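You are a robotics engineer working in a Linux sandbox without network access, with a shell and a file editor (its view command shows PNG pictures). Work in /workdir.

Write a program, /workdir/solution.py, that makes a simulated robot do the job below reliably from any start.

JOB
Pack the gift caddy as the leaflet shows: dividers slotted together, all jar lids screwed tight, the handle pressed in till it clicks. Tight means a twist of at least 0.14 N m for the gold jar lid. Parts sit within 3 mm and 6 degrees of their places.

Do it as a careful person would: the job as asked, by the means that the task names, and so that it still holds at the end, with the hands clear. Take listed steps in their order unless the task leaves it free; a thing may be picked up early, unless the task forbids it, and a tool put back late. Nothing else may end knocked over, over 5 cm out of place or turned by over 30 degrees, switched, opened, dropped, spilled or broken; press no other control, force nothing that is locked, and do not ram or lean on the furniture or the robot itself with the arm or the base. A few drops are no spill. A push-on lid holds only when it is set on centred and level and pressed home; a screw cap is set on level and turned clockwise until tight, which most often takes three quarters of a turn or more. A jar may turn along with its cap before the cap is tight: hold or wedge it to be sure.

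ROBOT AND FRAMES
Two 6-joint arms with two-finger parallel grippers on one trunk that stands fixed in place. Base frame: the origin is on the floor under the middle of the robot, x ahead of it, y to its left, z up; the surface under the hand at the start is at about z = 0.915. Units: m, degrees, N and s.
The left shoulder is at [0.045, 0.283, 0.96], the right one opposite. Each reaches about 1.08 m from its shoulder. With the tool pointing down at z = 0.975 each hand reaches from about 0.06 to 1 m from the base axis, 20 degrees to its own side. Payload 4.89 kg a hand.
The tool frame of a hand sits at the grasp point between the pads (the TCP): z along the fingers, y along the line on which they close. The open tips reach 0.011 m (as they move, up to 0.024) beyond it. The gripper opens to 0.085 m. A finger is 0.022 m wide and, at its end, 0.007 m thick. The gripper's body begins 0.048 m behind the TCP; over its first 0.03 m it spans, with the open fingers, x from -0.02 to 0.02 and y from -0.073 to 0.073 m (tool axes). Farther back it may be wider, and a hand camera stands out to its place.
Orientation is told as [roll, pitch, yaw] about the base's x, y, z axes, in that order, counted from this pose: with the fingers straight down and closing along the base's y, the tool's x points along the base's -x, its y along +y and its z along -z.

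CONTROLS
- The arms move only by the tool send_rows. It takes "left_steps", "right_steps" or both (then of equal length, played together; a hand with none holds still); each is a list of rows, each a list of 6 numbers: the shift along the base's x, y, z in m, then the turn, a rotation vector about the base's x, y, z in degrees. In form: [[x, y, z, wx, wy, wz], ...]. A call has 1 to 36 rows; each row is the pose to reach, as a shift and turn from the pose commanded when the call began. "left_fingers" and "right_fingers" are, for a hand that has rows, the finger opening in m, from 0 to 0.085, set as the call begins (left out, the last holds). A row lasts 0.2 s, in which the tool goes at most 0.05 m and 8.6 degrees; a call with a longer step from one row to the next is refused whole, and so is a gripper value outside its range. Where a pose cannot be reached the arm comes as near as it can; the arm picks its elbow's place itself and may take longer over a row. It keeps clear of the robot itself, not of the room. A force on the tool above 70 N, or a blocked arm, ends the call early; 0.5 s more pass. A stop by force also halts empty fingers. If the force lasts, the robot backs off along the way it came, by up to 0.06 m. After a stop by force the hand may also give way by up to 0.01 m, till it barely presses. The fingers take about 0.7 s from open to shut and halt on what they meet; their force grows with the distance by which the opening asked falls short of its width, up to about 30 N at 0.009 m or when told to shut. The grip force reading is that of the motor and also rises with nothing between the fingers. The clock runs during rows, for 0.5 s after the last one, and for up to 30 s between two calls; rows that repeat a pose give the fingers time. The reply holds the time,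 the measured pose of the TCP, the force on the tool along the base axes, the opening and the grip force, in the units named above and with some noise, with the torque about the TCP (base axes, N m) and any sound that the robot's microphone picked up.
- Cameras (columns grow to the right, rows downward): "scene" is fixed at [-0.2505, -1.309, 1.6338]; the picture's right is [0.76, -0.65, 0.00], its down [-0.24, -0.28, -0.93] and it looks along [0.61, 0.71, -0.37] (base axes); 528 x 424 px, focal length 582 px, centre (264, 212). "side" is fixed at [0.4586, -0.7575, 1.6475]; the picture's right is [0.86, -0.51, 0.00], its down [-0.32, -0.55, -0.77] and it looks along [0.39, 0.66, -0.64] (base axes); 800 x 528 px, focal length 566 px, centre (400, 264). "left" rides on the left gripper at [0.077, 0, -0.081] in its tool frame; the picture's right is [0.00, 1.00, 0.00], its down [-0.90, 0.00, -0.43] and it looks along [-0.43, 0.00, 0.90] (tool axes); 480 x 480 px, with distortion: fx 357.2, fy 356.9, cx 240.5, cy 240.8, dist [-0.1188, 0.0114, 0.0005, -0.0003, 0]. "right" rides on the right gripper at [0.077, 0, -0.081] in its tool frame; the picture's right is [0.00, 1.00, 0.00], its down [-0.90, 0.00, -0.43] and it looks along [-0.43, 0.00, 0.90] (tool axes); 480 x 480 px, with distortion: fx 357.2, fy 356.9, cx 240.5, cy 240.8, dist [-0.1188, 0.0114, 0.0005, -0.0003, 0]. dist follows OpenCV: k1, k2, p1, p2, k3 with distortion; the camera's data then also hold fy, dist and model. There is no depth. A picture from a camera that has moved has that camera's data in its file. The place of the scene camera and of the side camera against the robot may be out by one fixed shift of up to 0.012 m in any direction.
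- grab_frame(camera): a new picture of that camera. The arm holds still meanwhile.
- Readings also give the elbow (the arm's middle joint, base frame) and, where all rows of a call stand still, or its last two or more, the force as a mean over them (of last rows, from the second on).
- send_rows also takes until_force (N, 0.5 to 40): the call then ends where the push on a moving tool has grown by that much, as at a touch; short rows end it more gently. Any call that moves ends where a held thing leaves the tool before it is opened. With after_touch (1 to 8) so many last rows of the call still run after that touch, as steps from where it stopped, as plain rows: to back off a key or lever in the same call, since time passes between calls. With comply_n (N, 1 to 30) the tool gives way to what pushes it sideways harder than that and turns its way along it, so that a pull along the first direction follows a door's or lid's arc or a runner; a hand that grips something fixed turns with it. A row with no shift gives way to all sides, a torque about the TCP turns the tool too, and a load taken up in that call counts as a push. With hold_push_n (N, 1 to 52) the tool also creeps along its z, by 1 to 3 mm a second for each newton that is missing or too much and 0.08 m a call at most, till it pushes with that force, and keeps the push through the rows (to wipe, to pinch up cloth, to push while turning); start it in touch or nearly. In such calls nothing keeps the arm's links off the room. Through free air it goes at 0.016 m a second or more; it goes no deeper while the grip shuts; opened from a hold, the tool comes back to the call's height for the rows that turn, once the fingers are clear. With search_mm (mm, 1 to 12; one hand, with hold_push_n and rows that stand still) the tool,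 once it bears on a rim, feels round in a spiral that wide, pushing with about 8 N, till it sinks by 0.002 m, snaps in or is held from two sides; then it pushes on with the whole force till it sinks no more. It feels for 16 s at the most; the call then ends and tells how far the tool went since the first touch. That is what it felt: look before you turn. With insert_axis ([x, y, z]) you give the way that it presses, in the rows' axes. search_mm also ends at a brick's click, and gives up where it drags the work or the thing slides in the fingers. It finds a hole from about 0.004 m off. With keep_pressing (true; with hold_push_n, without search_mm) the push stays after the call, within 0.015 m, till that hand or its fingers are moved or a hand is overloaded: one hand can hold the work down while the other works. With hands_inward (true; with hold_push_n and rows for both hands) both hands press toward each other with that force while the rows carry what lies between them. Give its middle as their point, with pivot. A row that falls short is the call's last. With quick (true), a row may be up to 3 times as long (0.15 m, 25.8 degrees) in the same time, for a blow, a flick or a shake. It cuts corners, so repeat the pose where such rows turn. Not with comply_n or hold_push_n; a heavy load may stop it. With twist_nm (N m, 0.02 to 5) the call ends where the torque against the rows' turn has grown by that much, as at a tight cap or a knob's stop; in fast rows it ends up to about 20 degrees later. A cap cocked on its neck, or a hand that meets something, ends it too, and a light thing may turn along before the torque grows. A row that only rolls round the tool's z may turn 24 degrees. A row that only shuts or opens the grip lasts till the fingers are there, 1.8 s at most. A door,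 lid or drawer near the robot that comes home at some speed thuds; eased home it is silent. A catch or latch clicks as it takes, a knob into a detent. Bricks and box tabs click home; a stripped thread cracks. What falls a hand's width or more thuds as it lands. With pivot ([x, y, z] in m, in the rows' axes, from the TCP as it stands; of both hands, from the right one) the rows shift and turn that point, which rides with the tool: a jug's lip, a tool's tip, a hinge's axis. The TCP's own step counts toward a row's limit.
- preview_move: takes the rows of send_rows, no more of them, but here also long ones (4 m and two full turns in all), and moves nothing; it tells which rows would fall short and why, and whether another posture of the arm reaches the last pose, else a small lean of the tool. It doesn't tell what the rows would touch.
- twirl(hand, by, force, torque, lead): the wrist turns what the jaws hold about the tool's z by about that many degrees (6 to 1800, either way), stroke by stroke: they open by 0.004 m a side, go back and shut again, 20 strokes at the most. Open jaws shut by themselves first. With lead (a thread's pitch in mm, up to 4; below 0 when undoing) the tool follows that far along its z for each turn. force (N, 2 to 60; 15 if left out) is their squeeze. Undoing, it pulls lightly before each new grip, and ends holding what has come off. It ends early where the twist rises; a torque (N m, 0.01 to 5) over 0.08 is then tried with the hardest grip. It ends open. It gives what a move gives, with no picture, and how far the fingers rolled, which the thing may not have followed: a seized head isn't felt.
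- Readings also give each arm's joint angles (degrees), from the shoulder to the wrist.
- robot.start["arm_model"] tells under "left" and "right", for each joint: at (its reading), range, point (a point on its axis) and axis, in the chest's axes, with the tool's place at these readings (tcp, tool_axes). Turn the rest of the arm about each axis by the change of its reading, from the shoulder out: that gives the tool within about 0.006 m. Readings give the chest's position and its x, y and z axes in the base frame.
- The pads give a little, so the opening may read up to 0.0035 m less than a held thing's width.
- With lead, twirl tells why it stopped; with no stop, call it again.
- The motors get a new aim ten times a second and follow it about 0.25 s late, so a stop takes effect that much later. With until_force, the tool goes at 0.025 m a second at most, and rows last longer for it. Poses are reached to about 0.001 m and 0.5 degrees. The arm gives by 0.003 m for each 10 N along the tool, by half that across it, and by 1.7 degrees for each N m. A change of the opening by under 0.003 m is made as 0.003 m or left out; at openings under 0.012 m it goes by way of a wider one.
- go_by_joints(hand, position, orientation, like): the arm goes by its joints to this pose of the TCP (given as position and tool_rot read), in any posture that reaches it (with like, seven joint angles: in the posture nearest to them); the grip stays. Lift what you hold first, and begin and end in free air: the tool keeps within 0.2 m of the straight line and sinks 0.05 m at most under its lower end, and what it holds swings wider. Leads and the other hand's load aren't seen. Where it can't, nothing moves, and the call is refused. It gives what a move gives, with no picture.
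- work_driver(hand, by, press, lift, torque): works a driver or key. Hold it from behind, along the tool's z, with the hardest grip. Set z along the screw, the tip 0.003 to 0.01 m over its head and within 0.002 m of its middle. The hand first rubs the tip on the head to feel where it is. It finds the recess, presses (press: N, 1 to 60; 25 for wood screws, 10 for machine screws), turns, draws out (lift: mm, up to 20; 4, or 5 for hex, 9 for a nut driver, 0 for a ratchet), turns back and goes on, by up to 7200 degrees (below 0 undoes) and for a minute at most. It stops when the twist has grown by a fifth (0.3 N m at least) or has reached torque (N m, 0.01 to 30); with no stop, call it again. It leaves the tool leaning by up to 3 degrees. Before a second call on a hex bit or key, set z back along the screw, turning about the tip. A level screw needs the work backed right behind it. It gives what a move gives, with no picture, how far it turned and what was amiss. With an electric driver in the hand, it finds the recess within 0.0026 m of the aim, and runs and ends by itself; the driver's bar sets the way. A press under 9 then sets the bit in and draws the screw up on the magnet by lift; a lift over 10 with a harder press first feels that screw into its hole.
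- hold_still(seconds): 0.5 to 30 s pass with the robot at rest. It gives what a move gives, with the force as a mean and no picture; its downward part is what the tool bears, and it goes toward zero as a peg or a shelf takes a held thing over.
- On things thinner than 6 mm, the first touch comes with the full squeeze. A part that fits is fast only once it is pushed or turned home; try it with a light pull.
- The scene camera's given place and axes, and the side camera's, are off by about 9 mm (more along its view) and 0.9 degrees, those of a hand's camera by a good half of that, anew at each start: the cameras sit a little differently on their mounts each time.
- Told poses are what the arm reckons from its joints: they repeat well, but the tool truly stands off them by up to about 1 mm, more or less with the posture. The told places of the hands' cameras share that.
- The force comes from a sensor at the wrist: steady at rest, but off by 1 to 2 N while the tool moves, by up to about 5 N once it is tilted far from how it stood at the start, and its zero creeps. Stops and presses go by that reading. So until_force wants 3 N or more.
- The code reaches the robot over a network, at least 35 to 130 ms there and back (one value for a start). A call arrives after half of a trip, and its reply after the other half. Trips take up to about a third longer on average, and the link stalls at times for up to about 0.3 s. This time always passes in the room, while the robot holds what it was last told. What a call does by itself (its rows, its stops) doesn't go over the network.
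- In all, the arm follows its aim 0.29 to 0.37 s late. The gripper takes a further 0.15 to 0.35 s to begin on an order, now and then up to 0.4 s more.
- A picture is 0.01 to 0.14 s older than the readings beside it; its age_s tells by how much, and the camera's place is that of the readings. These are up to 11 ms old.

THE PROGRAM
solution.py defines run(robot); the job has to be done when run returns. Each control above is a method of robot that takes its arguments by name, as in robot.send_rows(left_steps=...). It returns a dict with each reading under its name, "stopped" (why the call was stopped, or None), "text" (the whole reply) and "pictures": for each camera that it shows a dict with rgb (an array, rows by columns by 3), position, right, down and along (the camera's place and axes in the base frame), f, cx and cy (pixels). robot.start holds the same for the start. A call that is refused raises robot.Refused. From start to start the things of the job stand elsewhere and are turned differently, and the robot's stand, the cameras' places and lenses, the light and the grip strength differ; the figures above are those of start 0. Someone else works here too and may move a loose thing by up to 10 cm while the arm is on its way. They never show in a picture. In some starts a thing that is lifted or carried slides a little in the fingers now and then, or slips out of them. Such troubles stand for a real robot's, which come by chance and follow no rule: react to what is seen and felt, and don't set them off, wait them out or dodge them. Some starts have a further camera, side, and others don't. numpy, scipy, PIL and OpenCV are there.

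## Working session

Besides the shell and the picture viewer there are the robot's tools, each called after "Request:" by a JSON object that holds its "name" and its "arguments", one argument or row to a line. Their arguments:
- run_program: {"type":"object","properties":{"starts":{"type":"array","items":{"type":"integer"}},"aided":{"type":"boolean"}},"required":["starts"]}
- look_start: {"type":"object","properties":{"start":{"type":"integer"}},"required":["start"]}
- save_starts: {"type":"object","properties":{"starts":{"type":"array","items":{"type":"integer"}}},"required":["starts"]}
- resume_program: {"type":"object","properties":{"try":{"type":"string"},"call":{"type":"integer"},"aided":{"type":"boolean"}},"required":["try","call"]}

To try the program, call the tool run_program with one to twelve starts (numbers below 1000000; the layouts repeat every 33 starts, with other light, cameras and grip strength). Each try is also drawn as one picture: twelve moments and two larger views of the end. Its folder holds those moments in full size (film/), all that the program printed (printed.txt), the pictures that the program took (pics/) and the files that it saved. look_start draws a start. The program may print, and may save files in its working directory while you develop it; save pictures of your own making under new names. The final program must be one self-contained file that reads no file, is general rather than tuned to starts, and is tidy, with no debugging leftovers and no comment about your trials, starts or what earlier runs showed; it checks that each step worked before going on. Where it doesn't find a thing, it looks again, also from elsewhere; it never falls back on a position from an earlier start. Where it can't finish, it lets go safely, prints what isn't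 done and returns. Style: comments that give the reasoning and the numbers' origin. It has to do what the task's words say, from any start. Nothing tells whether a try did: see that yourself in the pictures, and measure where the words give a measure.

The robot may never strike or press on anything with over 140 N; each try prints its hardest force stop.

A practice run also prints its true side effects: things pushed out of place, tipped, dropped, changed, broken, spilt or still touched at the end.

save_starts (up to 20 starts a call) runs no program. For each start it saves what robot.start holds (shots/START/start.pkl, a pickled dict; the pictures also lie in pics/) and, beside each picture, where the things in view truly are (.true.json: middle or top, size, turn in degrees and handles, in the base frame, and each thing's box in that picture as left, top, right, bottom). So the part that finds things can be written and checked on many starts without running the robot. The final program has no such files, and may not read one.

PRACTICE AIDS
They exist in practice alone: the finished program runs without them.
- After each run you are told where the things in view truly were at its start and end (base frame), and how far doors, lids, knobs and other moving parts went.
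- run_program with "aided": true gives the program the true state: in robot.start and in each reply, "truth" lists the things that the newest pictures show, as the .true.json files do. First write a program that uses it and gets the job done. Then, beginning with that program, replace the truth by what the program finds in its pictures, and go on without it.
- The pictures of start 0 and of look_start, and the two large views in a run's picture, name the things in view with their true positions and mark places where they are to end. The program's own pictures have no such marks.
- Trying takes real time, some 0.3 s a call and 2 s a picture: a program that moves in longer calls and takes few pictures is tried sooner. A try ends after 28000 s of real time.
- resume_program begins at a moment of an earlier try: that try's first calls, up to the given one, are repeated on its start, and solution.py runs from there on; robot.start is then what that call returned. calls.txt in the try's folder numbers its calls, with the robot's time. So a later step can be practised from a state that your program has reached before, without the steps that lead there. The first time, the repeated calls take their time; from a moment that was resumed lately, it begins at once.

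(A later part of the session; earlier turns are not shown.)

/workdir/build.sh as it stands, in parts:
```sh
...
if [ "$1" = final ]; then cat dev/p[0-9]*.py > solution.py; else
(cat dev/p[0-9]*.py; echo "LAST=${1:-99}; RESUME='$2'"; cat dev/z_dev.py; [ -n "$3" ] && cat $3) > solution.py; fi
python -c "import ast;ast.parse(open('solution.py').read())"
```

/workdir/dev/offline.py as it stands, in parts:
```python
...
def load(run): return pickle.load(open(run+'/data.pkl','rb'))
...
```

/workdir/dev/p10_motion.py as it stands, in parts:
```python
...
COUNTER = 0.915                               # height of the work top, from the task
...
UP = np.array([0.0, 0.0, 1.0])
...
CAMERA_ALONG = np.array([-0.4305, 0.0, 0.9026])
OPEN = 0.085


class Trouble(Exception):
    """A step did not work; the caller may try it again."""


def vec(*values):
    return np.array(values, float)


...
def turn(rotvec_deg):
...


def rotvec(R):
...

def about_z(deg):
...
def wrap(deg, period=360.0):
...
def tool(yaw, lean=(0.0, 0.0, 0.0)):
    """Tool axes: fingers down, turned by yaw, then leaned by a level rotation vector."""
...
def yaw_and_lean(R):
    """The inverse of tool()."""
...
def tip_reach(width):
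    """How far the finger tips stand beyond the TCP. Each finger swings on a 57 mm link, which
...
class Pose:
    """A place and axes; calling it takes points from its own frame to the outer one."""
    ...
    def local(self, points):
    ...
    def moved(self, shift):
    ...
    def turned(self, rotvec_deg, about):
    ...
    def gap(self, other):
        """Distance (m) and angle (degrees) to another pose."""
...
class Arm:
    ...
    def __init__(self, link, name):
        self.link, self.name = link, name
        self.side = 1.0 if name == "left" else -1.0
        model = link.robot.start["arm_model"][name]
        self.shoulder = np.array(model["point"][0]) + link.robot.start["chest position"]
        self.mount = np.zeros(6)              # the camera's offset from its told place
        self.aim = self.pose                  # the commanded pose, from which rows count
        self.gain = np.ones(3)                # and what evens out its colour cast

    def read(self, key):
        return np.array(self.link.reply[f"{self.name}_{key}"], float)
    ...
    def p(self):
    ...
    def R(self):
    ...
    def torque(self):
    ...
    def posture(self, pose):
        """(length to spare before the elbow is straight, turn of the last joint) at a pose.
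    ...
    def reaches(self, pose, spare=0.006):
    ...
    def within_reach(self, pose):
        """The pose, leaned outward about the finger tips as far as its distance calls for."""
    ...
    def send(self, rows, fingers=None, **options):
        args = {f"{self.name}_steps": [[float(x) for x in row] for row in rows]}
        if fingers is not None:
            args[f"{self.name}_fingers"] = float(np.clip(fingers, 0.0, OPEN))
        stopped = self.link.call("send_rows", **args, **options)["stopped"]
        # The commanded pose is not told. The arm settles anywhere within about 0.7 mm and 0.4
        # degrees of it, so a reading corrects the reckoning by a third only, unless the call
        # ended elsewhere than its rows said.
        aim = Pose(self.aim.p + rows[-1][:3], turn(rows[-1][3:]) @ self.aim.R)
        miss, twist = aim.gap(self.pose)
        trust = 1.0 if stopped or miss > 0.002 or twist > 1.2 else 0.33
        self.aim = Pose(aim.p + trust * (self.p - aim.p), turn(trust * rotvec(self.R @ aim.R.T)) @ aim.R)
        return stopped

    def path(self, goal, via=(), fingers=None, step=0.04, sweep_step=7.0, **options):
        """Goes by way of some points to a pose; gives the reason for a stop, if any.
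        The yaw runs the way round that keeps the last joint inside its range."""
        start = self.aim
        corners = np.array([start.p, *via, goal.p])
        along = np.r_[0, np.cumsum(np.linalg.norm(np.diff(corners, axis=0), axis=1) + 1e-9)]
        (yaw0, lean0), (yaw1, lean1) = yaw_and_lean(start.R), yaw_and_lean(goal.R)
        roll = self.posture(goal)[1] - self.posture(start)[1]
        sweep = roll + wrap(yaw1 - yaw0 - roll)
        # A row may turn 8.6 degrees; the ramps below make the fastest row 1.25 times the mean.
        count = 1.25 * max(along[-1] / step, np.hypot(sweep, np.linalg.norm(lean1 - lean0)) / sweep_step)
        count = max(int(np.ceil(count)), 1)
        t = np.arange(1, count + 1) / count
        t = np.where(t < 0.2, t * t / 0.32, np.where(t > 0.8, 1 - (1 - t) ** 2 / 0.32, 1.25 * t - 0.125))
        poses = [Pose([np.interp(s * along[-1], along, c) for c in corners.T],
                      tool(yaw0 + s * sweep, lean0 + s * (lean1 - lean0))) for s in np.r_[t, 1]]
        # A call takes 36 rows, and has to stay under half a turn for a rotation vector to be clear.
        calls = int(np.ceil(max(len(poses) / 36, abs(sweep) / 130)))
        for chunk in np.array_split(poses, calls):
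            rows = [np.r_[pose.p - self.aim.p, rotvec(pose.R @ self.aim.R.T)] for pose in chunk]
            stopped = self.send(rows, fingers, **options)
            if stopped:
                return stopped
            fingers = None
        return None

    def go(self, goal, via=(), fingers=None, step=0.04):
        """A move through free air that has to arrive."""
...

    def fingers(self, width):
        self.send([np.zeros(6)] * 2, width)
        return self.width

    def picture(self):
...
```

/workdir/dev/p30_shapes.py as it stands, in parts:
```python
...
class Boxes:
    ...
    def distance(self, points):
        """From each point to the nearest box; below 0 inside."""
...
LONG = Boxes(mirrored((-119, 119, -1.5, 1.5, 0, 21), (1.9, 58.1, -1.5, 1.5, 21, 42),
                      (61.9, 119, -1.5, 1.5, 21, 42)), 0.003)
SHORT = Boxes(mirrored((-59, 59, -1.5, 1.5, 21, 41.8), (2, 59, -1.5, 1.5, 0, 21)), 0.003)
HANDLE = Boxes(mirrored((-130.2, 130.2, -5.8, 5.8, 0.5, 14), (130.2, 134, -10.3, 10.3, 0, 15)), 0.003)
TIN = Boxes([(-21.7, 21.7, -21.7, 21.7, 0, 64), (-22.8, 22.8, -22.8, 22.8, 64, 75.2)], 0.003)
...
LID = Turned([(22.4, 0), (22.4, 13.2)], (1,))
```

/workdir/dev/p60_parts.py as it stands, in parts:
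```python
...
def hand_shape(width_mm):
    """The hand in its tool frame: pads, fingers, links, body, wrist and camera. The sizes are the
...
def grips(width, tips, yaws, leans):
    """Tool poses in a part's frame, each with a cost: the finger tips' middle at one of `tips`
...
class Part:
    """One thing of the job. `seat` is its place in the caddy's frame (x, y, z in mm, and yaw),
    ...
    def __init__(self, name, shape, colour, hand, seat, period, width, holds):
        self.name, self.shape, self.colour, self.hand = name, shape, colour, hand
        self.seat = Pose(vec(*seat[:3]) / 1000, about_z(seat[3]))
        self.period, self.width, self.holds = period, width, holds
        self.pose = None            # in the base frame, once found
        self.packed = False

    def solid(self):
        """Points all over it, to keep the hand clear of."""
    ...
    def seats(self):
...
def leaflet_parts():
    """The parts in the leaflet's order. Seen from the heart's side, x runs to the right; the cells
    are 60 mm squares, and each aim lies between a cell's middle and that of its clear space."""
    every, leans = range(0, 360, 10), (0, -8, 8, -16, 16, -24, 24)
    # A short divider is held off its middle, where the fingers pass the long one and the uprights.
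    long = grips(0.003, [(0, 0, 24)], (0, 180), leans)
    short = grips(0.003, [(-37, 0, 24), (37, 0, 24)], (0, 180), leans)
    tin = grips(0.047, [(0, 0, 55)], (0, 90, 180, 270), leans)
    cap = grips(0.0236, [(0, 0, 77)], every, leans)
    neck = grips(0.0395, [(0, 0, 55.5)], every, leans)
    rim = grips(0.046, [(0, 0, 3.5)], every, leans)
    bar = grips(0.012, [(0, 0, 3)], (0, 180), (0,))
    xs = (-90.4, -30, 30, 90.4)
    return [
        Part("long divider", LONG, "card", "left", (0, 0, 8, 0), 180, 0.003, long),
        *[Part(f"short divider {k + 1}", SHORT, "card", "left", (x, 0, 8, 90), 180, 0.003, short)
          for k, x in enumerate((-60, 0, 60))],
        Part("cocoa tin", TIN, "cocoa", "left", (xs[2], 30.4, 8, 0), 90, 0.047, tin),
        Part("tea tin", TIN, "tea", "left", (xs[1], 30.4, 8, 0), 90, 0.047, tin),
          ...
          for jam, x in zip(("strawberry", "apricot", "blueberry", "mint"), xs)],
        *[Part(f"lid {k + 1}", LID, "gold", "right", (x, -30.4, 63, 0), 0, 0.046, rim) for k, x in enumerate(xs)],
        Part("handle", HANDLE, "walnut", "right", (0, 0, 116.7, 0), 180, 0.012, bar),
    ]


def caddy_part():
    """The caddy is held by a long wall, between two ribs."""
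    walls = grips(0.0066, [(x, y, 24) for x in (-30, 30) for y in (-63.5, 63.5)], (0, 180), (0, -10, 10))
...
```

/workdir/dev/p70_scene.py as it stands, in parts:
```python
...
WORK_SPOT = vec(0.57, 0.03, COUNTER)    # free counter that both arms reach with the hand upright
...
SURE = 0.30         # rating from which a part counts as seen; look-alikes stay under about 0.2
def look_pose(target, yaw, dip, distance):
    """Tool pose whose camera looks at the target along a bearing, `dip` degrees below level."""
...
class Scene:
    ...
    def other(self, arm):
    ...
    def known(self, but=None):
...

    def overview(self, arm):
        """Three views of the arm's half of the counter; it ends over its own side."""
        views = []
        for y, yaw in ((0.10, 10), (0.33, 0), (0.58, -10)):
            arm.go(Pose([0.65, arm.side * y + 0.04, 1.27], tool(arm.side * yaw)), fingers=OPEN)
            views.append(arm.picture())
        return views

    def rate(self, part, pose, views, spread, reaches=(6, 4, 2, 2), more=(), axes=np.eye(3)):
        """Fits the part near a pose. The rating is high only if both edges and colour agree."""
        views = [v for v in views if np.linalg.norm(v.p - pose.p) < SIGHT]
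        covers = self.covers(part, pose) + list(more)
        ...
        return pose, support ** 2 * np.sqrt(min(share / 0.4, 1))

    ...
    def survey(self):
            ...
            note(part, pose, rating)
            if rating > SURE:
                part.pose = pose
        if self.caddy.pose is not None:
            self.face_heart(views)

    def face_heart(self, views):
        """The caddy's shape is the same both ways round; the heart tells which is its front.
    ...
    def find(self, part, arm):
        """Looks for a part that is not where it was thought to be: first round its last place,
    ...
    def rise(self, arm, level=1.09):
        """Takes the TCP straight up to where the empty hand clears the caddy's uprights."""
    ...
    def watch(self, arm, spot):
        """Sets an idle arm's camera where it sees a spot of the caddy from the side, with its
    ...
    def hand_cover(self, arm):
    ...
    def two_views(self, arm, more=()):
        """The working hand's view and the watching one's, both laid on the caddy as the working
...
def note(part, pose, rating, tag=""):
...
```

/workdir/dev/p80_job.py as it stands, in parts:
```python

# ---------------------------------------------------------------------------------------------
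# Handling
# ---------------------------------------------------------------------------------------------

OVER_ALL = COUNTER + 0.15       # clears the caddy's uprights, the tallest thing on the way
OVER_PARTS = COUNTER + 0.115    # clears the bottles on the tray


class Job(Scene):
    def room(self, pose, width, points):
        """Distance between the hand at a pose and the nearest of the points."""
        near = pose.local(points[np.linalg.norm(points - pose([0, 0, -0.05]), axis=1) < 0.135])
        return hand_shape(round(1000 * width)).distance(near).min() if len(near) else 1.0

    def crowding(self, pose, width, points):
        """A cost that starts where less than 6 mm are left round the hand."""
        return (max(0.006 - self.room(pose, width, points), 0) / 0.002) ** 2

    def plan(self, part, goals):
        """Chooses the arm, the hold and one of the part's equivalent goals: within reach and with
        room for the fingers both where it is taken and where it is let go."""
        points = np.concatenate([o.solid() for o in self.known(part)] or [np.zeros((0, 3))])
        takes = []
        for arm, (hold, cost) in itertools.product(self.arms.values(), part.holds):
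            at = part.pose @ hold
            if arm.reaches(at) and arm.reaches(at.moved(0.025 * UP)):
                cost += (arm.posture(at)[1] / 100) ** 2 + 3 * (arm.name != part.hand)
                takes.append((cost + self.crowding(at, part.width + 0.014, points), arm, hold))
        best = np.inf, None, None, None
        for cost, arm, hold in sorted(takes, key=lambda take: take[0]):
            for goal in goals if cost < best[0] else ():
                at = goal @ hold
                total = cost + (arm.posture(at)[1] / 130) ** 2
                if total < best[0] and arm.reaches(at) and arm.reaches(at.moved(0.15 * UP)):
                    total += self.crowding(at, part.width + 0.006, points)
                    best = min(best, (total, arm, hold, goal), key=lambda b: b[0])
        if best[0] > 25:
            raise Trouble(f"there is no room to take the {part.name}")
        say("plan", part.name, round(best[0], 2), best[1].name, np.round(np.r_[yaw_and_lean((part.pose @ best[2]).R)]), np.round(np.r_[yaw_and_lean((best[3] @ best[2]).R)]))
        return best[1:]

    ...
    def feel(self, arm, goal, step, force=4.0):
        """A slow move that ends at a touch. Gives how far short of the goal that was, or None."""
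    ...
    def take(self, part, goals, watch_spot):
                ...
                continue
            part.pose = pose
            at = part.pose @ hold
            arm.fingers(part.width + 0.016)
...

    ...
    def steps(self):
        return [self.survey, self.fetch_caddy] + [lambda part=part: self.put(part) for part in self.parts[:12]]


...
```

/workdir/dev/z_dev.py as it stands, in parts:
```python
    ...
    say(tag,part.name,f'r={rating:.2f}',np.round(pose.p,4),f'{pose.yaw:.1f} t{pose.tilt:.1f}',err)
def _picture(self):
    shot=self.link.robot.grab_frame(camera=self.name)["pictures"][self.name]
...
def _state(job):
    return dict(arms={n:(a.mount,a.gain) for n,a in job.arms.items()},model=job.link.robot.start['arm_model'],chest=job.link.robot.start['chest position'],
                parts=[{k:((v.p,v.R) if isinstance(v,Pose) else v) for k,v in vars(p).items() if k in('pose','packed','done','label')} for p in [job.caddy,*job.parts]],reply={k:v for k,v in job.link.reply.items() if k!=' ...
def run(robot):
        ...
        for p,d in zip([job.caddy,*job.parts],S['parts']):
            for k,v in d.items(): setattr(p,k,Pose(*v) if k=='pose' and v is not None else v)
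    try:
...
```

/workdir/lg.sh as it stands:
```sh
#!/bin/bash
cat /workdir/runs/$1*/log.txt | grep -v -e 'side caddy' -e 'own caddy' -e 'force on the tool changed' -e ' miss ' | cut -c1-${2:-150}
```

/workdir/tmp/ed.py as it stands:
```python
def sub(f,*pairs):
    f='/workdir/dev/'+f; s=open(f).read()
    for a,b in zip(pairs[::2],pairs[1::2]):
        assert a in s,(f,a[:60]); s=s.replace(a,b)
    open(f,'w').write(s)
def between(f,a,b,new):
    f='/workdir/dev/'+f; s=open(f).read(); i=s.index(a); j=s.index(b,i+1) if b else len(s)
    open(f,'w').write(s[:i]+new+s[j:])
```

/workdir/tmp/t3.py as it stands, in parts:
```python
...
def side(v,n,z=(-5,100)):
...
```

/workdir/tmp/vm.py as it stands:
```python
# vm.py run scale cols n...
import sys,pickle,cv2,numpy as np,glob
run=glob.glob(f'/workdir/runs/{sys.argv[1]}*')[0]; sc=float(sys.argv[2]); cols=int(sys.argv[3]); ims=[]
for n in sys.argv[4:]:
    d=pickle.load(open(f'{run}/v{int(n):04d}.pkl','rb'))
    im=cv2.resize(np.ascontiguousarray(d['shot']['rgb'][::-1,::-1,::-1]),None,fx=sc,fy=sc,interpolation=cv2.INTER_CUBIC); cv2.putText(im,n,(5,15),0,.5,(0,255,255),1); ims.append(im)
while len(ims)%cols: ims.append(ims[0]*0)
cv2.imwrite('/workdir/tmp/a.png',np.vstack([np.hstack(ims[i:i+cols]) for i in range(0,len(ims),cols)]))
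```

View /workdir/tmp/a.png

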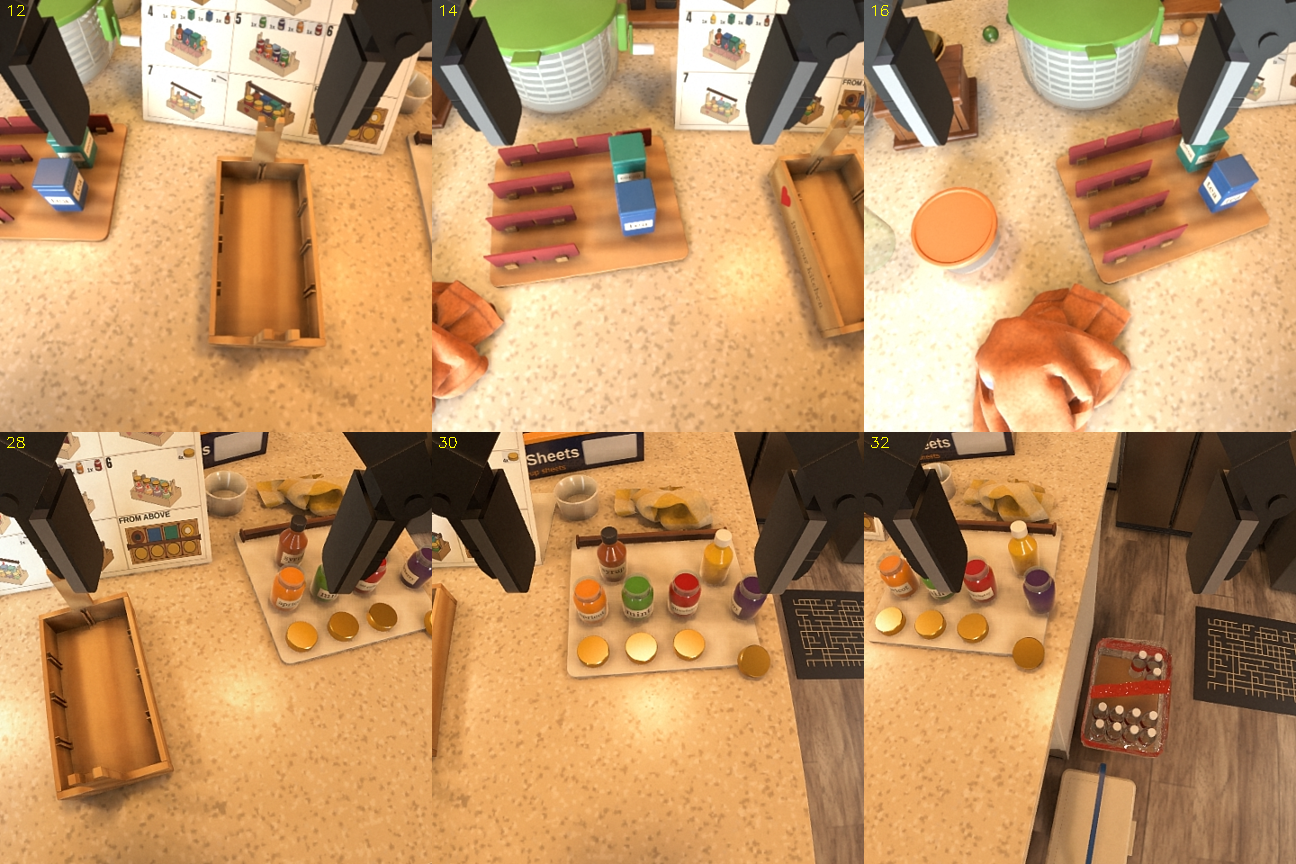

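```bash
cd /workdir
cd tmp; cat > e.py <<'E'
from ed import *
sub('p10_motion.py','''    """A step did not work; the caller may try it again."""
''','''    """A step did not work; the caller may try it again."""


class Dropped(Trouble):
    """What the hand carried has slipped out of it."""
''','''        self.gain = np.ones(3)                # and what evens out its colour cast
''','''        self.gain = np.ones(3)                # and what evens out its colour cast
        self.load = self.held = None          # the part in the fingers, and its pose in the tool frame
''','''        self.aim = Pose(aim.p + trust * (self.p - aim.p), turn(trust * rotvec(self.R @ aim.R.T)) @ aim.R)
        return stopped
''','''        self.aim = Pose(aim.p + trust * (self.p - aim.p), turn(trust * rotvec(self.R @ aim.R.T)) @ aim.R)
        if self.load:
            self.load.pose = self.pose @ self.held
            if stopped and LOST in stopped:
                raise Dropped(f"the {self.load.name} slipped out of the hand")
        return stopped
''','''OPEN = 0.085
''','''OPEN = 0.085
LOST = "left the tool"                        # how a call tells that the fingers lost their hold
''','''            stopped = self.send(rows, fingers, **options)
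            if stopped:
''','''            stopped = self.send(rows, fingers, **options)
            if stopped and LOST in stopped:     # empty fingers leaving what they pressed on
                return self.path(goal, (), fingers, step, sweep_step, **options)
            if stopped:
''','''    def fingers(self, width):
        self.send([np.zeros(6)] * 2, width)
        return self.width
''','''    def feel(self, goal, step, force=4.0):
        """A slow move that ends at a touch. Gives how far short of the goal that was, or None."""
        stopped = self.path(goal, step=step, until_force=force)
        return self.pose.gap(goal)[0] if stopped else None

    def press(self, force, angle=0.0, **options):
        """Pushes along the fingers and, once the push has built up, turns clockwise by an angle.
        At 4 degrees a row, a stop by twist comes no more than 7 degrees late."""
        turns = [0] * 7 + list(np.linspace(0, angle, int(np.ceil(angle / 4)) + 1))
        stopped = self.send([np.r_[0, 0, 0, a * self.R[:, 2]] for a in turns], hold_push_n=force, **options)
        # The push stays on till the hand is moved; the arm has given by 3 mm for each 10 N.
        self.aim = self.pose.moved(0.0003 * force * self.R[:, 2])
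        return stopped

    def fingers(self, width):
        self.send([np.zeros(6)] * 2, width)
        return self.width

    def let_go(self, width):
        self.load = None
        self.fingers(width)
''')
sub('p60_parts.py','''    bar = grips(0.012, [(0, 0, 3)], (0, 180), (0,))
''','''    # The handle lies far out, where the hand has to lean about it; it then rolls to fit the pads.
    bar = [(hold.turned([lean, 0, 0], vec(0, 0, 0.007)).moved(abs(lean) * 0.00015 * UP), abs(lean) / 4)
           for hold, _ in grips(0.012, [(0, 0, 3)], (0, 180), (0,)) for lean in range(-25, 26, 5)]
''','(x, -30.4, 63, 0)','(x, -30.4, 64.5, 0)')
between('p70_scene.py','    def overview(self, arm):','    def rate(','''    def overview(self, arm):
        """Views of the arm's half of the counter, near and far; it ends over its own side."""
        views = []
        for x, y, yaw, dip in ((0.66, 0.02, -10, 66), (0.84, 0.08, -15, 58), (0.88, 0.27, 0, 62),
                               (0.88, 0.42, 20, 58), (0.80, 0.55, 15, 62), (0.64, 0.36, 0, 66)):
            pose = look_pose(vec(x, arm.side * y, COUNTER), arm.side * yaw, dip, 0.46)
            arm.go(arm.within_reach(pose), fingers=OPEN)
            views.append(arm.picture())
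        return views

''')
open('/workdir/dev/p80_job.py','w').write('''
# ---------------------------------------------------------------------------------------------
# Handling
# ---------------------------------------------------------------------------------------------

OVER_ALL = COUNTER + 0.15       # clears the caddy's uprights, the tallest thing on the way
OVER_PARTS = COUNTER + 0.115    # clears the bottles on the tray


class Job(Scene):
    def room(self, pose, width, points):
        """Distance between the hand at a pose and the nearest of the points."""
        near = pose.local(points[np.linalg.norm(points - pose([0, 0, -0.05]), axis=1) < 0.135])
        return hand_shape(round(1000 * width)).distance(near).min() if len(near) else 1.0

    def crowding(self, pose, width, points):
        """A cost that starts where less than 6 mm are left round the hand."""
        return (max(0.006 - self.room(pose, width, points), 0) / 0.002) ** 2

    def obstacles(self, *but):
        return np.concatenate([np.zeros((0, 3))] + [o.solid() for o in self.known() if o not in but])

    def plan(self, part, goals):
        """Chooses the arm, the hold and one of the part's equivalent goals: within reach and with
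        room for the fingers both where it is taken and where it is let go."""
        points, takes = self.obstacles(part, part.jar), []
        for arm, (hold, cost) in itertools.product(self.arms.values(), part.holds):
            at = part.pose @ hold
            if arm.reaches(at) and arm.reaches(at.moved(0.025 * UP)):
                cost += (arm.posture(at)[1] / 100) ** 2 + 3 * (arm.name != part.hand)
                takes.append((cost + self.crowding(at, part.width + 0.014, points), arm, hold))
        best = np.inf, None, None, None
        for cost, arm, hold in sorted(takes, key=lambda take: take[0]):
            for goal in goals if cost < best[0] else ():
                at = goal @ hold
                total = cost + (arm.posture(at)[1] / 130) ** 2
                if total < best[0] and arm.reaches(at) and arm.reaches(at.moved(0.15 * UP)):
                    total += self.crowding(at, part.width + 0.006, points)
                    if part.shape is LID:       # it gets its first turn in this grip
                        total += self.crowding(at.turned([0, 0, -FIRST_TURN], goal.p), part.width + 0.006, points)
                    best = min(best, (total, arm, hold, goal), key=lambda b: b[0])
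        if best[0] > 25:
            raise Trouble(f"there is no room to take the {part.name}")
        say("plan", part.name, round(best[0], 2), best[1].name, np.round(np.r_[yaw_and_lean((part.pose @ best[2]).R)]), np.round(np.r_[yaw_and_lean((best[3] @ best[2]).R)]))
        return best[1:]

    def travel(self, arm, goal, below, fingers=None):
        """Up, across and down, so that what hangs `below` the TCP passes over everything."""
        level = OVER_ALL + below
        if np.linalg.norm((goal.p - arm.p)[:2]) > 0.03:
            self.rise(arm, level - 0.035)
            over = arm.within_reach(goal.moved(max(level - goal.p[2], 0) * UP))
            via = arm.p + 0.2 * (over.p - arm.p)
            arm.go(over, [vec(*via[:2], max(via[2], level))], fingers)
        if arm.aim.gap(goal)[0] > 0.001 or arm.aim.gap(goal)[1] > 1:
            arm.go(goal, fingers=fingers)

    def grip(self, arm, part, hold):
        """Comes down on the part along the fingers and shuts them. Tells whether it is held."""
        at = part.pose @ hold
        arm.fingers(part.width + 0.016)
        if arm.feel(at.moved(-0.025 * at.R[:, 2]), 0.02, 5) is None and arm.feel(at, 0.004) is None:
            width = arm.fingers(max(part.width - 0.012, 0))     # 9 mm short gives the full squeeze
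            say("grip", part.name, width, arm.read("gripper_force"))
            if -0.0045 < width - part.width < 0.003:
                arm.load, arm.held = part, hold.inverse
                if part.shape is HANDLE:
                    arm.held = Pose(arm.held.p, turn(-rotvec(hold.R @ tool(yaw_and_lean(hold.R)[0]).T) * 0) @ tool(yaw_and_lean(hold.R)[0]).T)
                return True
            arm.fingers(part.width + 0.016)
        return False

    def take(self, part, goals, watch_spot):
        """Grips the part after a fresh look at it. Gives the arm and the goal chosen."""
        if not part.sure:
            self.find(part, self.arms[part.hand])
        arm, hold, goal = self.plan(part, goals)
        self.watch(self.other(arm), watch_spot)
        at = part.pose @ hold
        self.travel(arm, arm.within_reach(at.moved(max(0.1, OVER_PARTS + 0.035 - at.p[2]) * UP)), 0.025, OPEN)
        pose, rating = self.rate(part, part.pose, [arm.picture()], (0.003, 0.003, 0.0007, 0.3, 0.3, 2), (9, 5, 3, 2))
        note(part, pose, rating, "hover")
        if rating < 0.2:
            raise Trouble(f"the {part.name} is not where it was")
        part.pose = pose
        if not self.grip(arm, part, hold):
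            raise Trouble(f"the {part.name} could not be gripped")
        part.packed = False
        return arm, goal

    def fetch_caddy(self, caddy):
        """Brings the caddy to where both arms reach it, its heart toward the robot."""
        goal = Pose(WORK_SPOT, about_z(-90))
        arm, _ = self.take(caddy, [goal], WORK_SPOT)
        hold = arm.held.inverse
        arm.go(arm.pose.moved(0.02 * UP), step=0.01)
        # It is turned only once it is well clear of the leaflet and the parts.
        arm.go(Pose(WORK_SPOT + 0.02 * UP, caddy.pose.R) @ hold, step=0.02)
        arm.go(goal.moved(0.02 * UP) @ hold)
        say("down", arm.feel(goal @ hold, 0.002, 6))
        arm.let_go(0.025)
        self.rise(arm)
        view = self.other(arm).picture()
        caddy.pose, rating = self.rate(caddy, goal, [view], (0.005, 0.005, 0.001, 0.1, 0.1, 3), (10, 6, 3, 2), [self.hand_cover(arm)])
        note(caddy, caddy.pose, rating, "placed")
        if not (self.face_heart([view]) and abs(wrap(caddy.pose.yaw + 90)) < 15):
            raise Trouble("the caddy is not at the work spot with its heart in front")

    def line_up(self, arm, seat, height):
        """Holds the part `height` over its seat, and corrects for how both cameras see it there."""
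        part = arm.load
        for _ in range(4):
            arm.go((self.caddy.pose @ seat).moved(height * UP) @ arm.held.inverse)
            views = self.two_views(arm)
            pose, rating = self.rate(part, part.pose, views, (0.003, 0.001, 0.003, 1, 4, 1), (8, 5, 3, 2, 2),
                                     [self.hand_cover(arm)], arm.R)
            note(part, pose, rating, "held")
            part.pose, arm.held = pose, arm.pose.inverse @ pose
            miss, twist = pose.gap((self.caddy.pose @ seat).moved(height * UP))
            say("miss", miss, twist)
            if miss < 0.004 and twist < 2:
                break
        arm.go((self.caddy.pose @ seat).moved(height * UP) @ arm.held.inverse)
        return self.caddy.pose @ seat @ arm.held.inverse

    def bring(self, part, seats, height):
        """Takes the part and lines it up over one of the seats. Gives the arm, that seat, and the
        pose of the tool with the part seated."""
        arm, goal = self.take(part, [self.caddy.pose @ seat for seat in seats], self.caddy.pose(part.seat.p))
        seat = self.caddy.pose.inverse @ goal
        arm.go(arm.pose.moved(0.025 * UP), step=0.008)
        self.travel(arm, goal.moved(height * UP) @ arm.held.inverse, arm.held.p[2])
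        return arm, seat, self.line_up(arm, seat, height)

    def lower(self, arm, home, dither):
        """Feels the part down to its seat. Where it meets an edge, it is tried again a little to
        the side, by each of the shifts in `dither`."""
        for shift in [np.zeros(3), *dither]:
            aim = home.moved(shift)
            arm.go(Pose([*aim.p[:2], arm.p[2] + 0.003 * shift.any()], aim.R))
            if arm.feel(aim.moved(0.004 * UP), 0.003) is None:
                arm.feel(aim.moved(-0.005 * UP), 0.001)
            say("down", (arm.p - home.p) * 1000, arm.force)
            if arm.p[2] - home.p[2] < 0.0025:
                return True
        return False

    def inspect(self, arm, part, seat):
        """Takes the hand off, and measures how far the part is from its seat (m and degrees)."""
        arm.go(arm.pose.moved(0.03 * UP), step=0.01)
        arm.go(arm.pose.moved(0.07 * UP), fingers=OPEN)
        part.pose, part.packed = self.caddy.pose @ seat, True
        views = self.two_views(arm)
        part.pose, rating = self.rate(part, part.pose, views, (0.002, 0.002, 0.002, 1, 1, 1), more=[self.hand_cover(arm)])
        note(part, part.pose, rating, "packed")
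        say("seat error", (self.caddy.pose.local(part.pose.p) - part.seat.p) * 1000, part.pose.gap(self.caddy.pose @ seat)[1])

    def put(self, part):
        height = 0.138 if part.shape is LONG else 0.055 if part.shape in (SHORT, TIN) else 0.06
        arm, seat, home = self.bring(part, part.seats(), height)
        if part.shape is LONG:
            centre = self.caddy.pose.p
            arm.go(arm.aim.turned([0, 0, 13], centre))
            say("slew", arm.feel(home.moved(0.046 * UP).turned([0, 0, 13], centre), 0.005))
            say("slew", arm.path(home.moved(0.046 * UP), sweep_step=1.5, until_force=5))
        x, y, _ = (self.caddy.pose @ seat).R.T
        self.lower(arm, home, [0.001 * x, -0.001 * x, 0.001 * y, -0.001 * y])
        arm.let_go(max(part.width + 0.006, 0.014))
        self.inspect(arm, part, seat)

    def set_lid(self, lid):
        """Sets the lid on its jar, as that truly stands, and starts the thread."""
        shift = self.caddy.pose.local(lid.jar.pose.p) - lid.jar.seat.p
        arm, seat, home = self.bring(lid, [seat.moved(shift * [1, 1, 0]) for seat in lid.seats()], 0.025)
        if arm.feel(home.moved(0.008 * UP), 0.003) is None:
            arm.feel(home.moved(-0.006 * UP), 0.001)
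        say("touch", (arm.p - home.p) * 1000)
        arm.press(10, FIRST_TURN)
        say("first", (arm.p - home.p) * 1000, arm.force, arm.torque)
        arm.let_go(lid.width + 0.007)
        self.inspect(arm, lid, seat)
        self.tighten(arm, lid)
        self.inspect(arm, lid, seat)

    def tighten(self, arm, lid):
        """Screws the lid down with the finger tips on its top. The push holds the jar fast on the
        caddy's floor, and no finger has to pass between the jar and its neighbours."""
        width, points = 0.028, self.obstacles(lid, lid.jar)
        top = lid.pose([0, 0, LID.height]) + tip_reach(width) * UP
        free = [yaw for yaw in range(-120, 121, 10) if arm.reaches(Pose(top, tool(yaw)))
                and self.room(Pose(top, tool(yaw)), width, points) > 0.004]
        span, first = max((next(n for n in range(0, 110, 10) if yaw - n - 10 not in free or n == 100), yaw) for yaw in free)
        say("free", free, span, first)
        stops = 0
        for _ in range(int(600 / span)):
            arm.go(Pose(top + 0.008 * UP, tool(first)), fingers=width)
            arm.feel(Pose(top - 0.006 * UP, tool(first)), 0.001)
            rest = arm.torque[2]
            stopped = arm.press(32, span, twist_nm=0.2)
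            say("stroke", (arm.p - top) * 1000, first - yaw_and_lean(arm.R)[0], arm.force, arm.torque[2] - rest, arm.width)
            self.other(arm).picture(); lidnote(top)
            arm.go(Pose(top + 0.008 * UP, arm.R), step=0.004)
            stops += bool(stopped)
            if stops == 2:
                return
        raise Trouble(f"{lid.name} does not get tight")

    def fit_handle(self, handle):
        arm, seat, home = self.bring(handle, handle.seats(), 0.03)
        x, y, _ = (self.caddy.pose @ seat).R.T
        if arm.feel(home.moved(0.02 * UP), 0.003) is None:
            arm.feel(home.moved(-0.004 * UP), 0.001)
        say("touch", (arm.p - home.p) * 1000, arm.force)
        self.two_views(arm)
        arm.press(12)
        say("pressed", (arm.p - home.p) * 1000, arm.force)
        arm.let_go(0.025)
        arm.go(arm.pose.moved(0.03 * UP), step=0.01)
        self.two_views(arm)
        top = Pose((self.caddy.pose @ seat)([0, 0, 0.014]) + tip_reach(0) * UP, tool(yaw_and_lean(arm.R)[0]))
        arm.go(top.moved(0.025 * UP), fingers=0)
        arm.feel(top.moved(-0.004 * UP), 0.001)
        say("top", (arm.p - top.p) * 1000, arm.force)
        for force in (15, 25, 35, 50):
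            arm.press(force)
            say("pressed", force, (arm.p - top.p) * 1000, arm.force)
        arm.go(top.moved(0.01 * UP), step=0.004)
        self.inspect(arm, handle, seat)

    def attempt(self, step, part):
        """Does a step; after a mishap it lets go, looks for the part anew and starts over."""
        for _ in range(4):
            try:
                return step(part)
            except Trouble as trouble:
                say("TROUBLE", trouble)
                part.sure = False
                for arm in self.arms.values():
                    if arm.load or arm.p[2] < 1.09:
                        arm.let_go(part.width + 0.016)
                        self.rise(arm)
        say("GIVEUP", part.name)

    def steps(self):
        def how(part):
            return self.fit_handle if part.shape is HANDLE else self.set_lid if part.shape is LID else self.put
        return ([self.survey, lambda: self.attempt(self.fetch_caddy, self.caddy)]
                + [lambda part=part: self.attempt(how(part), part) for part in self.parts])


FIRST_TURN = 20


def say(*words):
    pass


def run(robot):
    for step in Job(robot).steps():
        step()
''')
sub('p80_job.py',"Pose(arm.held.p, turn(-rotvec(hold.R @ tool(yaw_and_lean(hold.R)[0]).T) * 0) @ tool(yaw_and_lean(hold.R)[0]).T)","Pose(arm.held.p, tool(yaw_and_lean(hold.R)[0]).T)")
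sub('p60_parts.py','''        self.packed = False
''','''        self.sure = False           # whether nothing has happened to it since
        self.packed = False
        self.jar = None             # for a lid, the jar that it goes on
''','''    return [
        Part("long''','''    parts = [
        Part("long''','''180, 0.012, bar),
    ]
''','''180, 0.012, bar),
    ]
    for jar, lid in zip(parts[8:12], parts[12:16]):
        lid.jar = jar
    return parts
''')
sub('p70_scene.py','''            if rating > SURE:
                part.pose = pose
        if self''','''            if rating > SURE:
                part.pose, part.sure = pose, True
        if self''','''                part.pose = pose
                return views''','''                part.pose, part.sure = pose, True
                if part is self.caddy:
                    self.face_heart(views)
                return views''')
sub('z_dev.py',"('pose','packed','done','label')","('pose','packed','done','label','sure')",'def _picture','''def lidnote(c):
    say('   ',*[f"{t['name'][:9]} {np.round((t['centre']-c)*1000)} y{t['yaw']} t{t['tilt']}" for t in _R.truth if ('jar' in t['name']) and np.linalg.norm(c[:2]-t['centre'][:2])<.02])
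def _picture''',"            for k,v in d.items(): setattr","            p.sure=d['pose'] is not None\n            for k,v in d.items(): setattr")
E
python e.py && cd .. && cat > dev/x6.py <<'E'
_old=Job.steps
def _steps(self):
    self.parts[-1].pose=None; self.parts[-1].sure=False
    return _old(self)
Job.steps=_steps
E
./build.sh 99 /workdir/runs/012_start0/s14.pkl dev/x6.py
```

```text
(no output)
```

Request:
{"name": "resume_program", "arguments": {
  "try": "runs/012_start0",
  "call": 320,
  "aided": true
}}

```text
start 0: the program ran to its end; ended at 1219 s after 273 calls; force stops 0; side effects: none; picture: runs/016_start0/film.png
truly, at the start (base frame, m): pine gift caddy middle [0.733, 0.084, 0.983], turned -172.0 degrees; long card divider middle [0.884, 0.473, 0.945], turned -81.0 degrees; short card divider middle [0.814, 0.533, 0.945], turned -81.0 degrees; short card divider middle [0.76, 0.524, 0.945], turned -81.0 degrees; short card divider middle [0.705, 0.515, 0.945], turned -81.0 degrees; strawberry jam jar middle [0.853, -0.345, 0.957], turned -85.0 degrees; apricot jam jar middle [0.841, -0.206, 0.957], turned -85.0 degrees; blueberry jam jar middle [0.85, -0.443, 0.957], turned 177.0 degrees; mint jelly jar middle [0.847, -0.276, 0.957], turned -85.0 degrees; maple syrup bottle middle [0.92, -0.234, 0.97], turned -85.0 degrees; blue tea tin middle [0.766, 0.378, 0.962], turned -81.0 degrees; teal cocoa tin middle [0.841, 0.39, 0.962], turned -81.0 degrees; honey bottle middle [0.917, -0.4, 0.97], turned 97.0 degrees; gold jar lid middle [0.769, -0.212, 0.93], turned -85.0 degrees; gold jar lid middle [0.775, -0.282, 0.93], turned -85.0 degrees; gold jar lid middle [0.781, -0.352, 0.93], turned -85.0 degrees
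truly, at the end (base frame, m): pine gift caddy middle [0.57, 0.03, 0.983], turned -90.0 degrees; long card divider middle [0.571, 0.031, 0.944], turned 90.0 degrees; short card divider middle [0.571, 0.03, 0.944], turned -180.0 degrees; short card divider middle [0.571, -0.03, 0.944], turned 180.0 degrees; short card divider middle [0.571, 0.09, 0.944], turned 180.0 degrees; strawberry jam jar middle [0.542, 0.122, 0.956], turned -46.0 degrees; apricot jam jar middle [0.543, 0.062, 0.956], turned -75.0 degrees; blueberry jam jar middle [0.543, 0.001, 0.956], turned -145.0 degrees; mint jelly jar middle [0.542, -0.055, 0.956], turned -126.0 degrees; maple syrup bottle middle [0.601, 0.122, 0.969], turned -5.0 degrees; blue tea tin middle [0.6, 0.06, 0.961], turned -180.0 degrees; teal cocoa tin middle [0.601, 0.0, 0.961], turned -90.0 degrees; honey bottle middle [0.601, -0.06, 0.969], turned 158.0 degrees; gold jar lid middle [0.542, 0.122, 0.986], turned 49.0 degrees; gold jar lid middle [0.543, 0.001, 0.986], turned 60.0 degrees; gold jar lid middle [0.543, 0.062, 0.986], turned 37.0 degrees
```

```bash
cd /workdir; ./lg.sh 016 170 | grep -v -e 'held thing left' | head -130
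```

```text
#320 ==== step 14 t 629.3000 cpu 0
#320 plan lid 1 0.0100 right [10.  0.  0. -0.] [50.  0.  0. -0.]
#324 hover lid 1 r=0.75 [ 0.769  -0.2125  0.9249] -0.0 t0.0 err [-0.  -0.5  1.5] 85.0 tilt 0
#328 grip lid 1 0.0461 30.1
#335 held lid 1 r=0.72 [0.5395 0.1207 1.0041] 40.5 t1.5 err [ 0.4  0.6 -0.3] 85.5 tilt 0
#338 touch [ 0.5148 -0.0913  0.7491]
#339 first [-0.9852 -0.0913 -0.4509] [-2.8 -2.9  9.2] [0.14 0.19 0.02]
#345 packed lid 1 r=0.58 [0.5395 0.1208 0.9812] 40.3 t0.2 err [ 1.6 -0.2 -0.2] 105.3 tilt 0
#345 seat error [-0.542  -0.357   0.4667] 0.0770
#345 free [-120, -110, -100, -90, 20, 30, 40, 50, 60, 70, 80, 90] 70 90
#348 stroke [-0.1761  0.0069 -0.3328] 69.9003 [-4.  -2.7 32.2] 0.0300 0.0272
#349     strawberr [ -1.   0. -62.] y-47.0 t0 gold jar  [ -1.   0. -31.] y-135.0 t0
#354 stroke [ 0.1239 -0.4931 -0.8328] 69.7998 [-2.6 -3.5 31.9] 0.0300 0.0259
#355     strawberr [ -1.   0. -62.] y-47.0 t0 gold jar  [ -1.   0. -31.] y155.0 t0
#360 stroke [-0.1761  0.6069 -2.5328] 69.8991 [-2.4 -2.5 27.6] -0.0600 0.0291
#361     strawberr [  0.   0. -62.] y-48.0 t0 gold jar  [  0.   0. -32.] y85.0 t0
#366   STOP stopped in row 18 (right hand): the torque grew by the amount asked; the commanded pose is now the measured one
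#366 stroke [ 0.9239  0.7069 -1.2328] 33.7003 [ 0.5 -1.8  3.7] -0.0200 0.0243
#367     strawberr [  0.   1. -62.] y-47.0 t0 gold jar  [  0.   1. -32.] y51.0 t0
#372   STOP stopped in row 11 (right hand): the torque grew by the amount asked; the commanded pose is now the measured one
#372 stroke [ 0.3239  0.6069 -1.2328] 1.5002 [-1.4 -0.4  4.4] -0.0100 0.0237
#373     strawberr [  1.   1. -62.] y-46.0 t0 gold jar  [  1.   1. -32.] y49.0 t0
#379 packed lid 1 r=0.54 [0.5403 0.123  0.9799] 40.2 t0.3 err [-0.7  1.   0.5] -8.8 tilt 0
#379 seat error [-2.2929  0.2732 -0.7821] 0.1528
#379 ==== step 15 t 750.9000 cpu 2
#379 plan lid 2 3.2500 right [10.  1. -8.  0.] [50.  6. -5.  0.]
#383 hover lid 2 r=0.51 [ 0.7822 -0.3521  0.9233] -0.0 t0.1 err [ 1.2 -0.1 -0.1] 85.0 tilt 0
#387 grip lid 2 0.0461 29.0
#394 held lid 2 r=0.77 [0.5391 0.0609 1.0052] 40.2 t0.8 err [ 1.1 -0.2 -0.2] 89.2 tilt 0
#397 touch [-0.3777 -0.1214  1.4213]
#398 first [1.1223 0.1786 1.1213] [ 0.8 -2.7  8.5] [-0.2  -0.17  0.02]
#404 packed lid 2 r=0.69 [0.5406 0.062  0.9811] 40.2 t0.2 err [ 1.6 -2.  -0.3] 108.2 tilt 0
#404 seat error [-2.0379  0.3102  0.2974] 0.1160
#404 free [-120, -110, -100, -90, -80, -70, -60, -50, -40, -30, -20, -10, 0, 10, 20, 30, 40, 50, 60, 70, 80, 90, 100, 110, 120] 100 120
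#407 stroke [-1.4344  1.1394 -0.4641] 99.7999 [-6.2 -0.7 32.8] 0.0400 0.0259
#408     apricot j [ -1.   2. -62.] y-73.0 t0 gold jar  [  0.   2. -31.] y-168.0 t0
#413 stroke [ 0.5656  2.4394 -1.5641] 99.6984 [-1.   2.4 31.8] 0.0300 0.0264
#414     apricot j [  1.   2. -62.] y-75.0 t0 gold jar  [  1.   1. -32.] y92.0 t0
#419   STOP stopped in row 22 (right hand): the torque grew by the amount asked; the commanded pose is now the measured one
#419 stroke [ 1.0656  1.0394 -1.4641] 52.9004 [ 0.4 -1.   4. ] -0.0100 0.0253
#420     apricot j [  1.   0. -62.] y-76.0 t0 gold jar  [  1.   0. -32.] y41.0 t0
#425   STOP stopped in row 11 (right hand): the torque grew by the amount asked; the commanded pose is now the measured one
#425 stroke [-0.0344  0.8394 -1.7641] 2.2998 [ 0.  -1.   4.7] -0.0400 0.0280
#426     apricot j [  1.   0. -62.] y-75.0 t0 gold jar  [  1.   0. -33.] y36.0 t0
#432 packed lid 2 r=0.61 [0.5411 0.0634 0.9804] 40.1 t0.2 err [-1.9  1.4  1. ] 3.1 tilt 0
#432 seat error [-3.1573  1.0001 -0.464 ] 0.1768
#432 ==== step 16 t 894.5000 cpu 39
#432 plan lid 3 2.9000 right [-0.  0. -8.  0.] [50.  6. -5.  0.]
#436 hover lid 3 r=0.54 [ 0.7762 -0.2823  0.9237] -0.0 t0.1 err [ 1.2 -0.3  0.3] 85.0 tilt 0
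#440 grip lid 3 0.0461 29.5
#447 held lid 3 r=0.65 [0.5394 0.0004 1.0049] 49.9 t1.5 err [ 0.5  0.5 -1.5] 84.9 tilt 0
#450 touch [0.0658 0.4072 0.8039]
#451 first [1.0658 0.2072 0.5039] [ 1.8 -1.3  8.5] [-0.01 -0.17  0.06]
#457 packed lid 3 r=0.63 [0.541  0.0003 0.9819] 50.2 t0.4 err [ 1.1 -0.8  0.5] 104.2 tilt 0
#457 seat error [-0.739   0.3471  0.8835] 0.1245
#457 free [-120, -110, -100, -90, -80, -70, -60, -50, -40, -30, -20, -10, 0, 10, 20, 30, 40, 50, 60, 70, 80, 90, 100, 110, 120] 100 120
#460 stroke [ 0.0972  1.294  -1.3059] 99.6997 [-4.1 -0.4 33.2] 0.0200 0.0269
#461     blueberry [  1.   2. -63.] y-145.0 t0 gold jar  [  1.   2. -32.] y-154.0 t0
#466 stroke [ 0.5972  1.594  -2.5059] 99.7986 [-1.1  2.1 32.9] 0.0400 0.0264
#467     blueberry [  1.   1. -63.] y-146.0 t0 gold jar  [  1.   1. -33.] y106.0 t0
#472   STOP stopped in row 20 (right hand): the torque grew by the amount asked; the commanded pose is now the measured one
#472 stroke [ 0.6972  1.294  -2.1059] 41.7003 [-0.1 -0.6  3. ] -0.0200 0.0248
#473     blueberry [  1.   1. -63.] y-147.0 t0 gold jar  [  1.   1. -33.] y64.0 t0
#478   STOP stopped in row 11 (right hand): the torque grew by the amount asked; the commanded pose is now the measured one
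#478 stroke [-0.1028  0.794  -2.9059] 2.9003 [ 0.3 -1.5  5.2] -0.0300 0.0317
#479     blueberry [  2.   1. -63.] y-145.0 t0 gold jar  [  2.   1. -33.] y60.0 t0
#485 packed lid 3 r=0.64 [0.5412 0.002  0.9801] 50.1 t0.3 err [-1.8  1.   0.7] -9.9 tilt 0
#485 seat error [-2.0331  0.8231 -0.7688] 0.2345
#485 ==== step 17 t 1036.7000 cpu 73
#485 plan lid 4 0.2400 right [-10.   0.  -0.   0.] [-40.   0.   0.  -0.]
#489 hover lid 4 r=0.45 [ 0.7568 -0.4474  0.9228] -0.0 t0.0 err [ 213.8 -448.4  -56.6] -60.0 tilt 0
#493 grip lid 4 0.0472 30.0
#500 held lid 4 r=0.22 [ 0.5406 -0.0602  1.0059] -29.8 t0.9 err [ -2.4 -61.2  26.5] -89.8 tilt 0
#503 touch [-0.4166 -0.0606  5.5476]
#504 first [-0.2166 -0.0606  5.2476] [-0.5 -1.5 11. ] [0.04 0.3  0.04]
#510 packed lid 4 r=0.10 [ 0.539  -0.0607  0.9797] -29.9 t0.1 err [ -4.  -61.7   0.3] -89.9 tilt 0
#510 seat error [-0.5819 -1.5437 -0.7862] 0.0618
#510 free [-90, -80, -70, -60, -50, -40, -30, -20, 90, 100, 110, 120] 70 -20
#514   STOP stopped in row 21 (right hand): the torque grew by the amount asked; the commanded pose is now the measured one
#514 stroke [-0.037   3.1064 -8.7476] 44.8074 [-0.9 -1.8  3.9] -0.0300 0.0323
#515     mint jell [  4.   7. -60.] y-118.0 t0
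#520   STOP stopped in row 10 (right hand): the torque grew by the amount asked; the commanded pose is now the measured one
#520 stroke [ 0.663  -0.4936 -8.9476] 0.6988 [ 0.2 -4.4  3.1] -0.0100 0.0240
#521     mint jell [  3.   7. -60.] y-125.0 t1
#527 packed lid 4 r=0.03 [ 0.5408 -0.0587  0.9795] -29.8 t0.1 err [ -2.1 -59.7   0.1] -89.8 tilt 0
#527 seat error [-2.14    0.2128 -0.8461] 0.1599
#527 ==== step 18 t 1113.8000 cpu 74
#553  handle r=0.63 [ 0.994  -0.2931  0.9234] 94.9 t0.0 
#553 plan handle 4.7000 right [-85.   1. -15.   0.] [90.  0. 15. -0.]
#557 hover handle r=0.69 [ 0.9928 -0.2989  0.9239] 94.9 t0.1 
#561 grip handle 0.0120 29.7
#569 held handle r=0.58 [0.5708 0.0291 1.0646] -89.8 t0.4 
#572 touch [ 0.2708  0.2405 16.7531] [ 1.  -0.7  0.9]
#575 pressed [0.4708 0.0405 8.7531] [ 1.6 -2.  11.1]
#582 top [ 0.2794  0.1799 12.1   ] [ 0.1 -0.6  0.7]
#583 pressed 15 [ 0.1794  0.0799 12.    ] [-0.4 -0.9 14.2]
#584 pressed 25 [ 0.0794  0.0799 11.9   ] [-0.7 -1.  24. ]
#585 pressed 35 [-0.0206  0.1799 11.8   ] [-1.3 -1.1 33.9]
#586 pressed 50 [-0.1206  0.1799 11.7   ] [-2.4 -1.6 49.5]
#593 packed handle r=0.09 [0.5714 0.0299 1.0344] -90.0 t0.5 
#593 seat error [-0.1325  0.7012  1.0444] 0.3315
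```

```bash
cd /workdir; ls runs/016_start0/v05[5-9]*.pkl | sed 's/.*v0*//;s/.pkl//' | tr '\n' ' '; python tmp/vm.py 016 1.0 3 557 568 573 592 593 579 && echo ok
```

```text
551 553 557 568 569 573 574 579 580 592 593 ok
```

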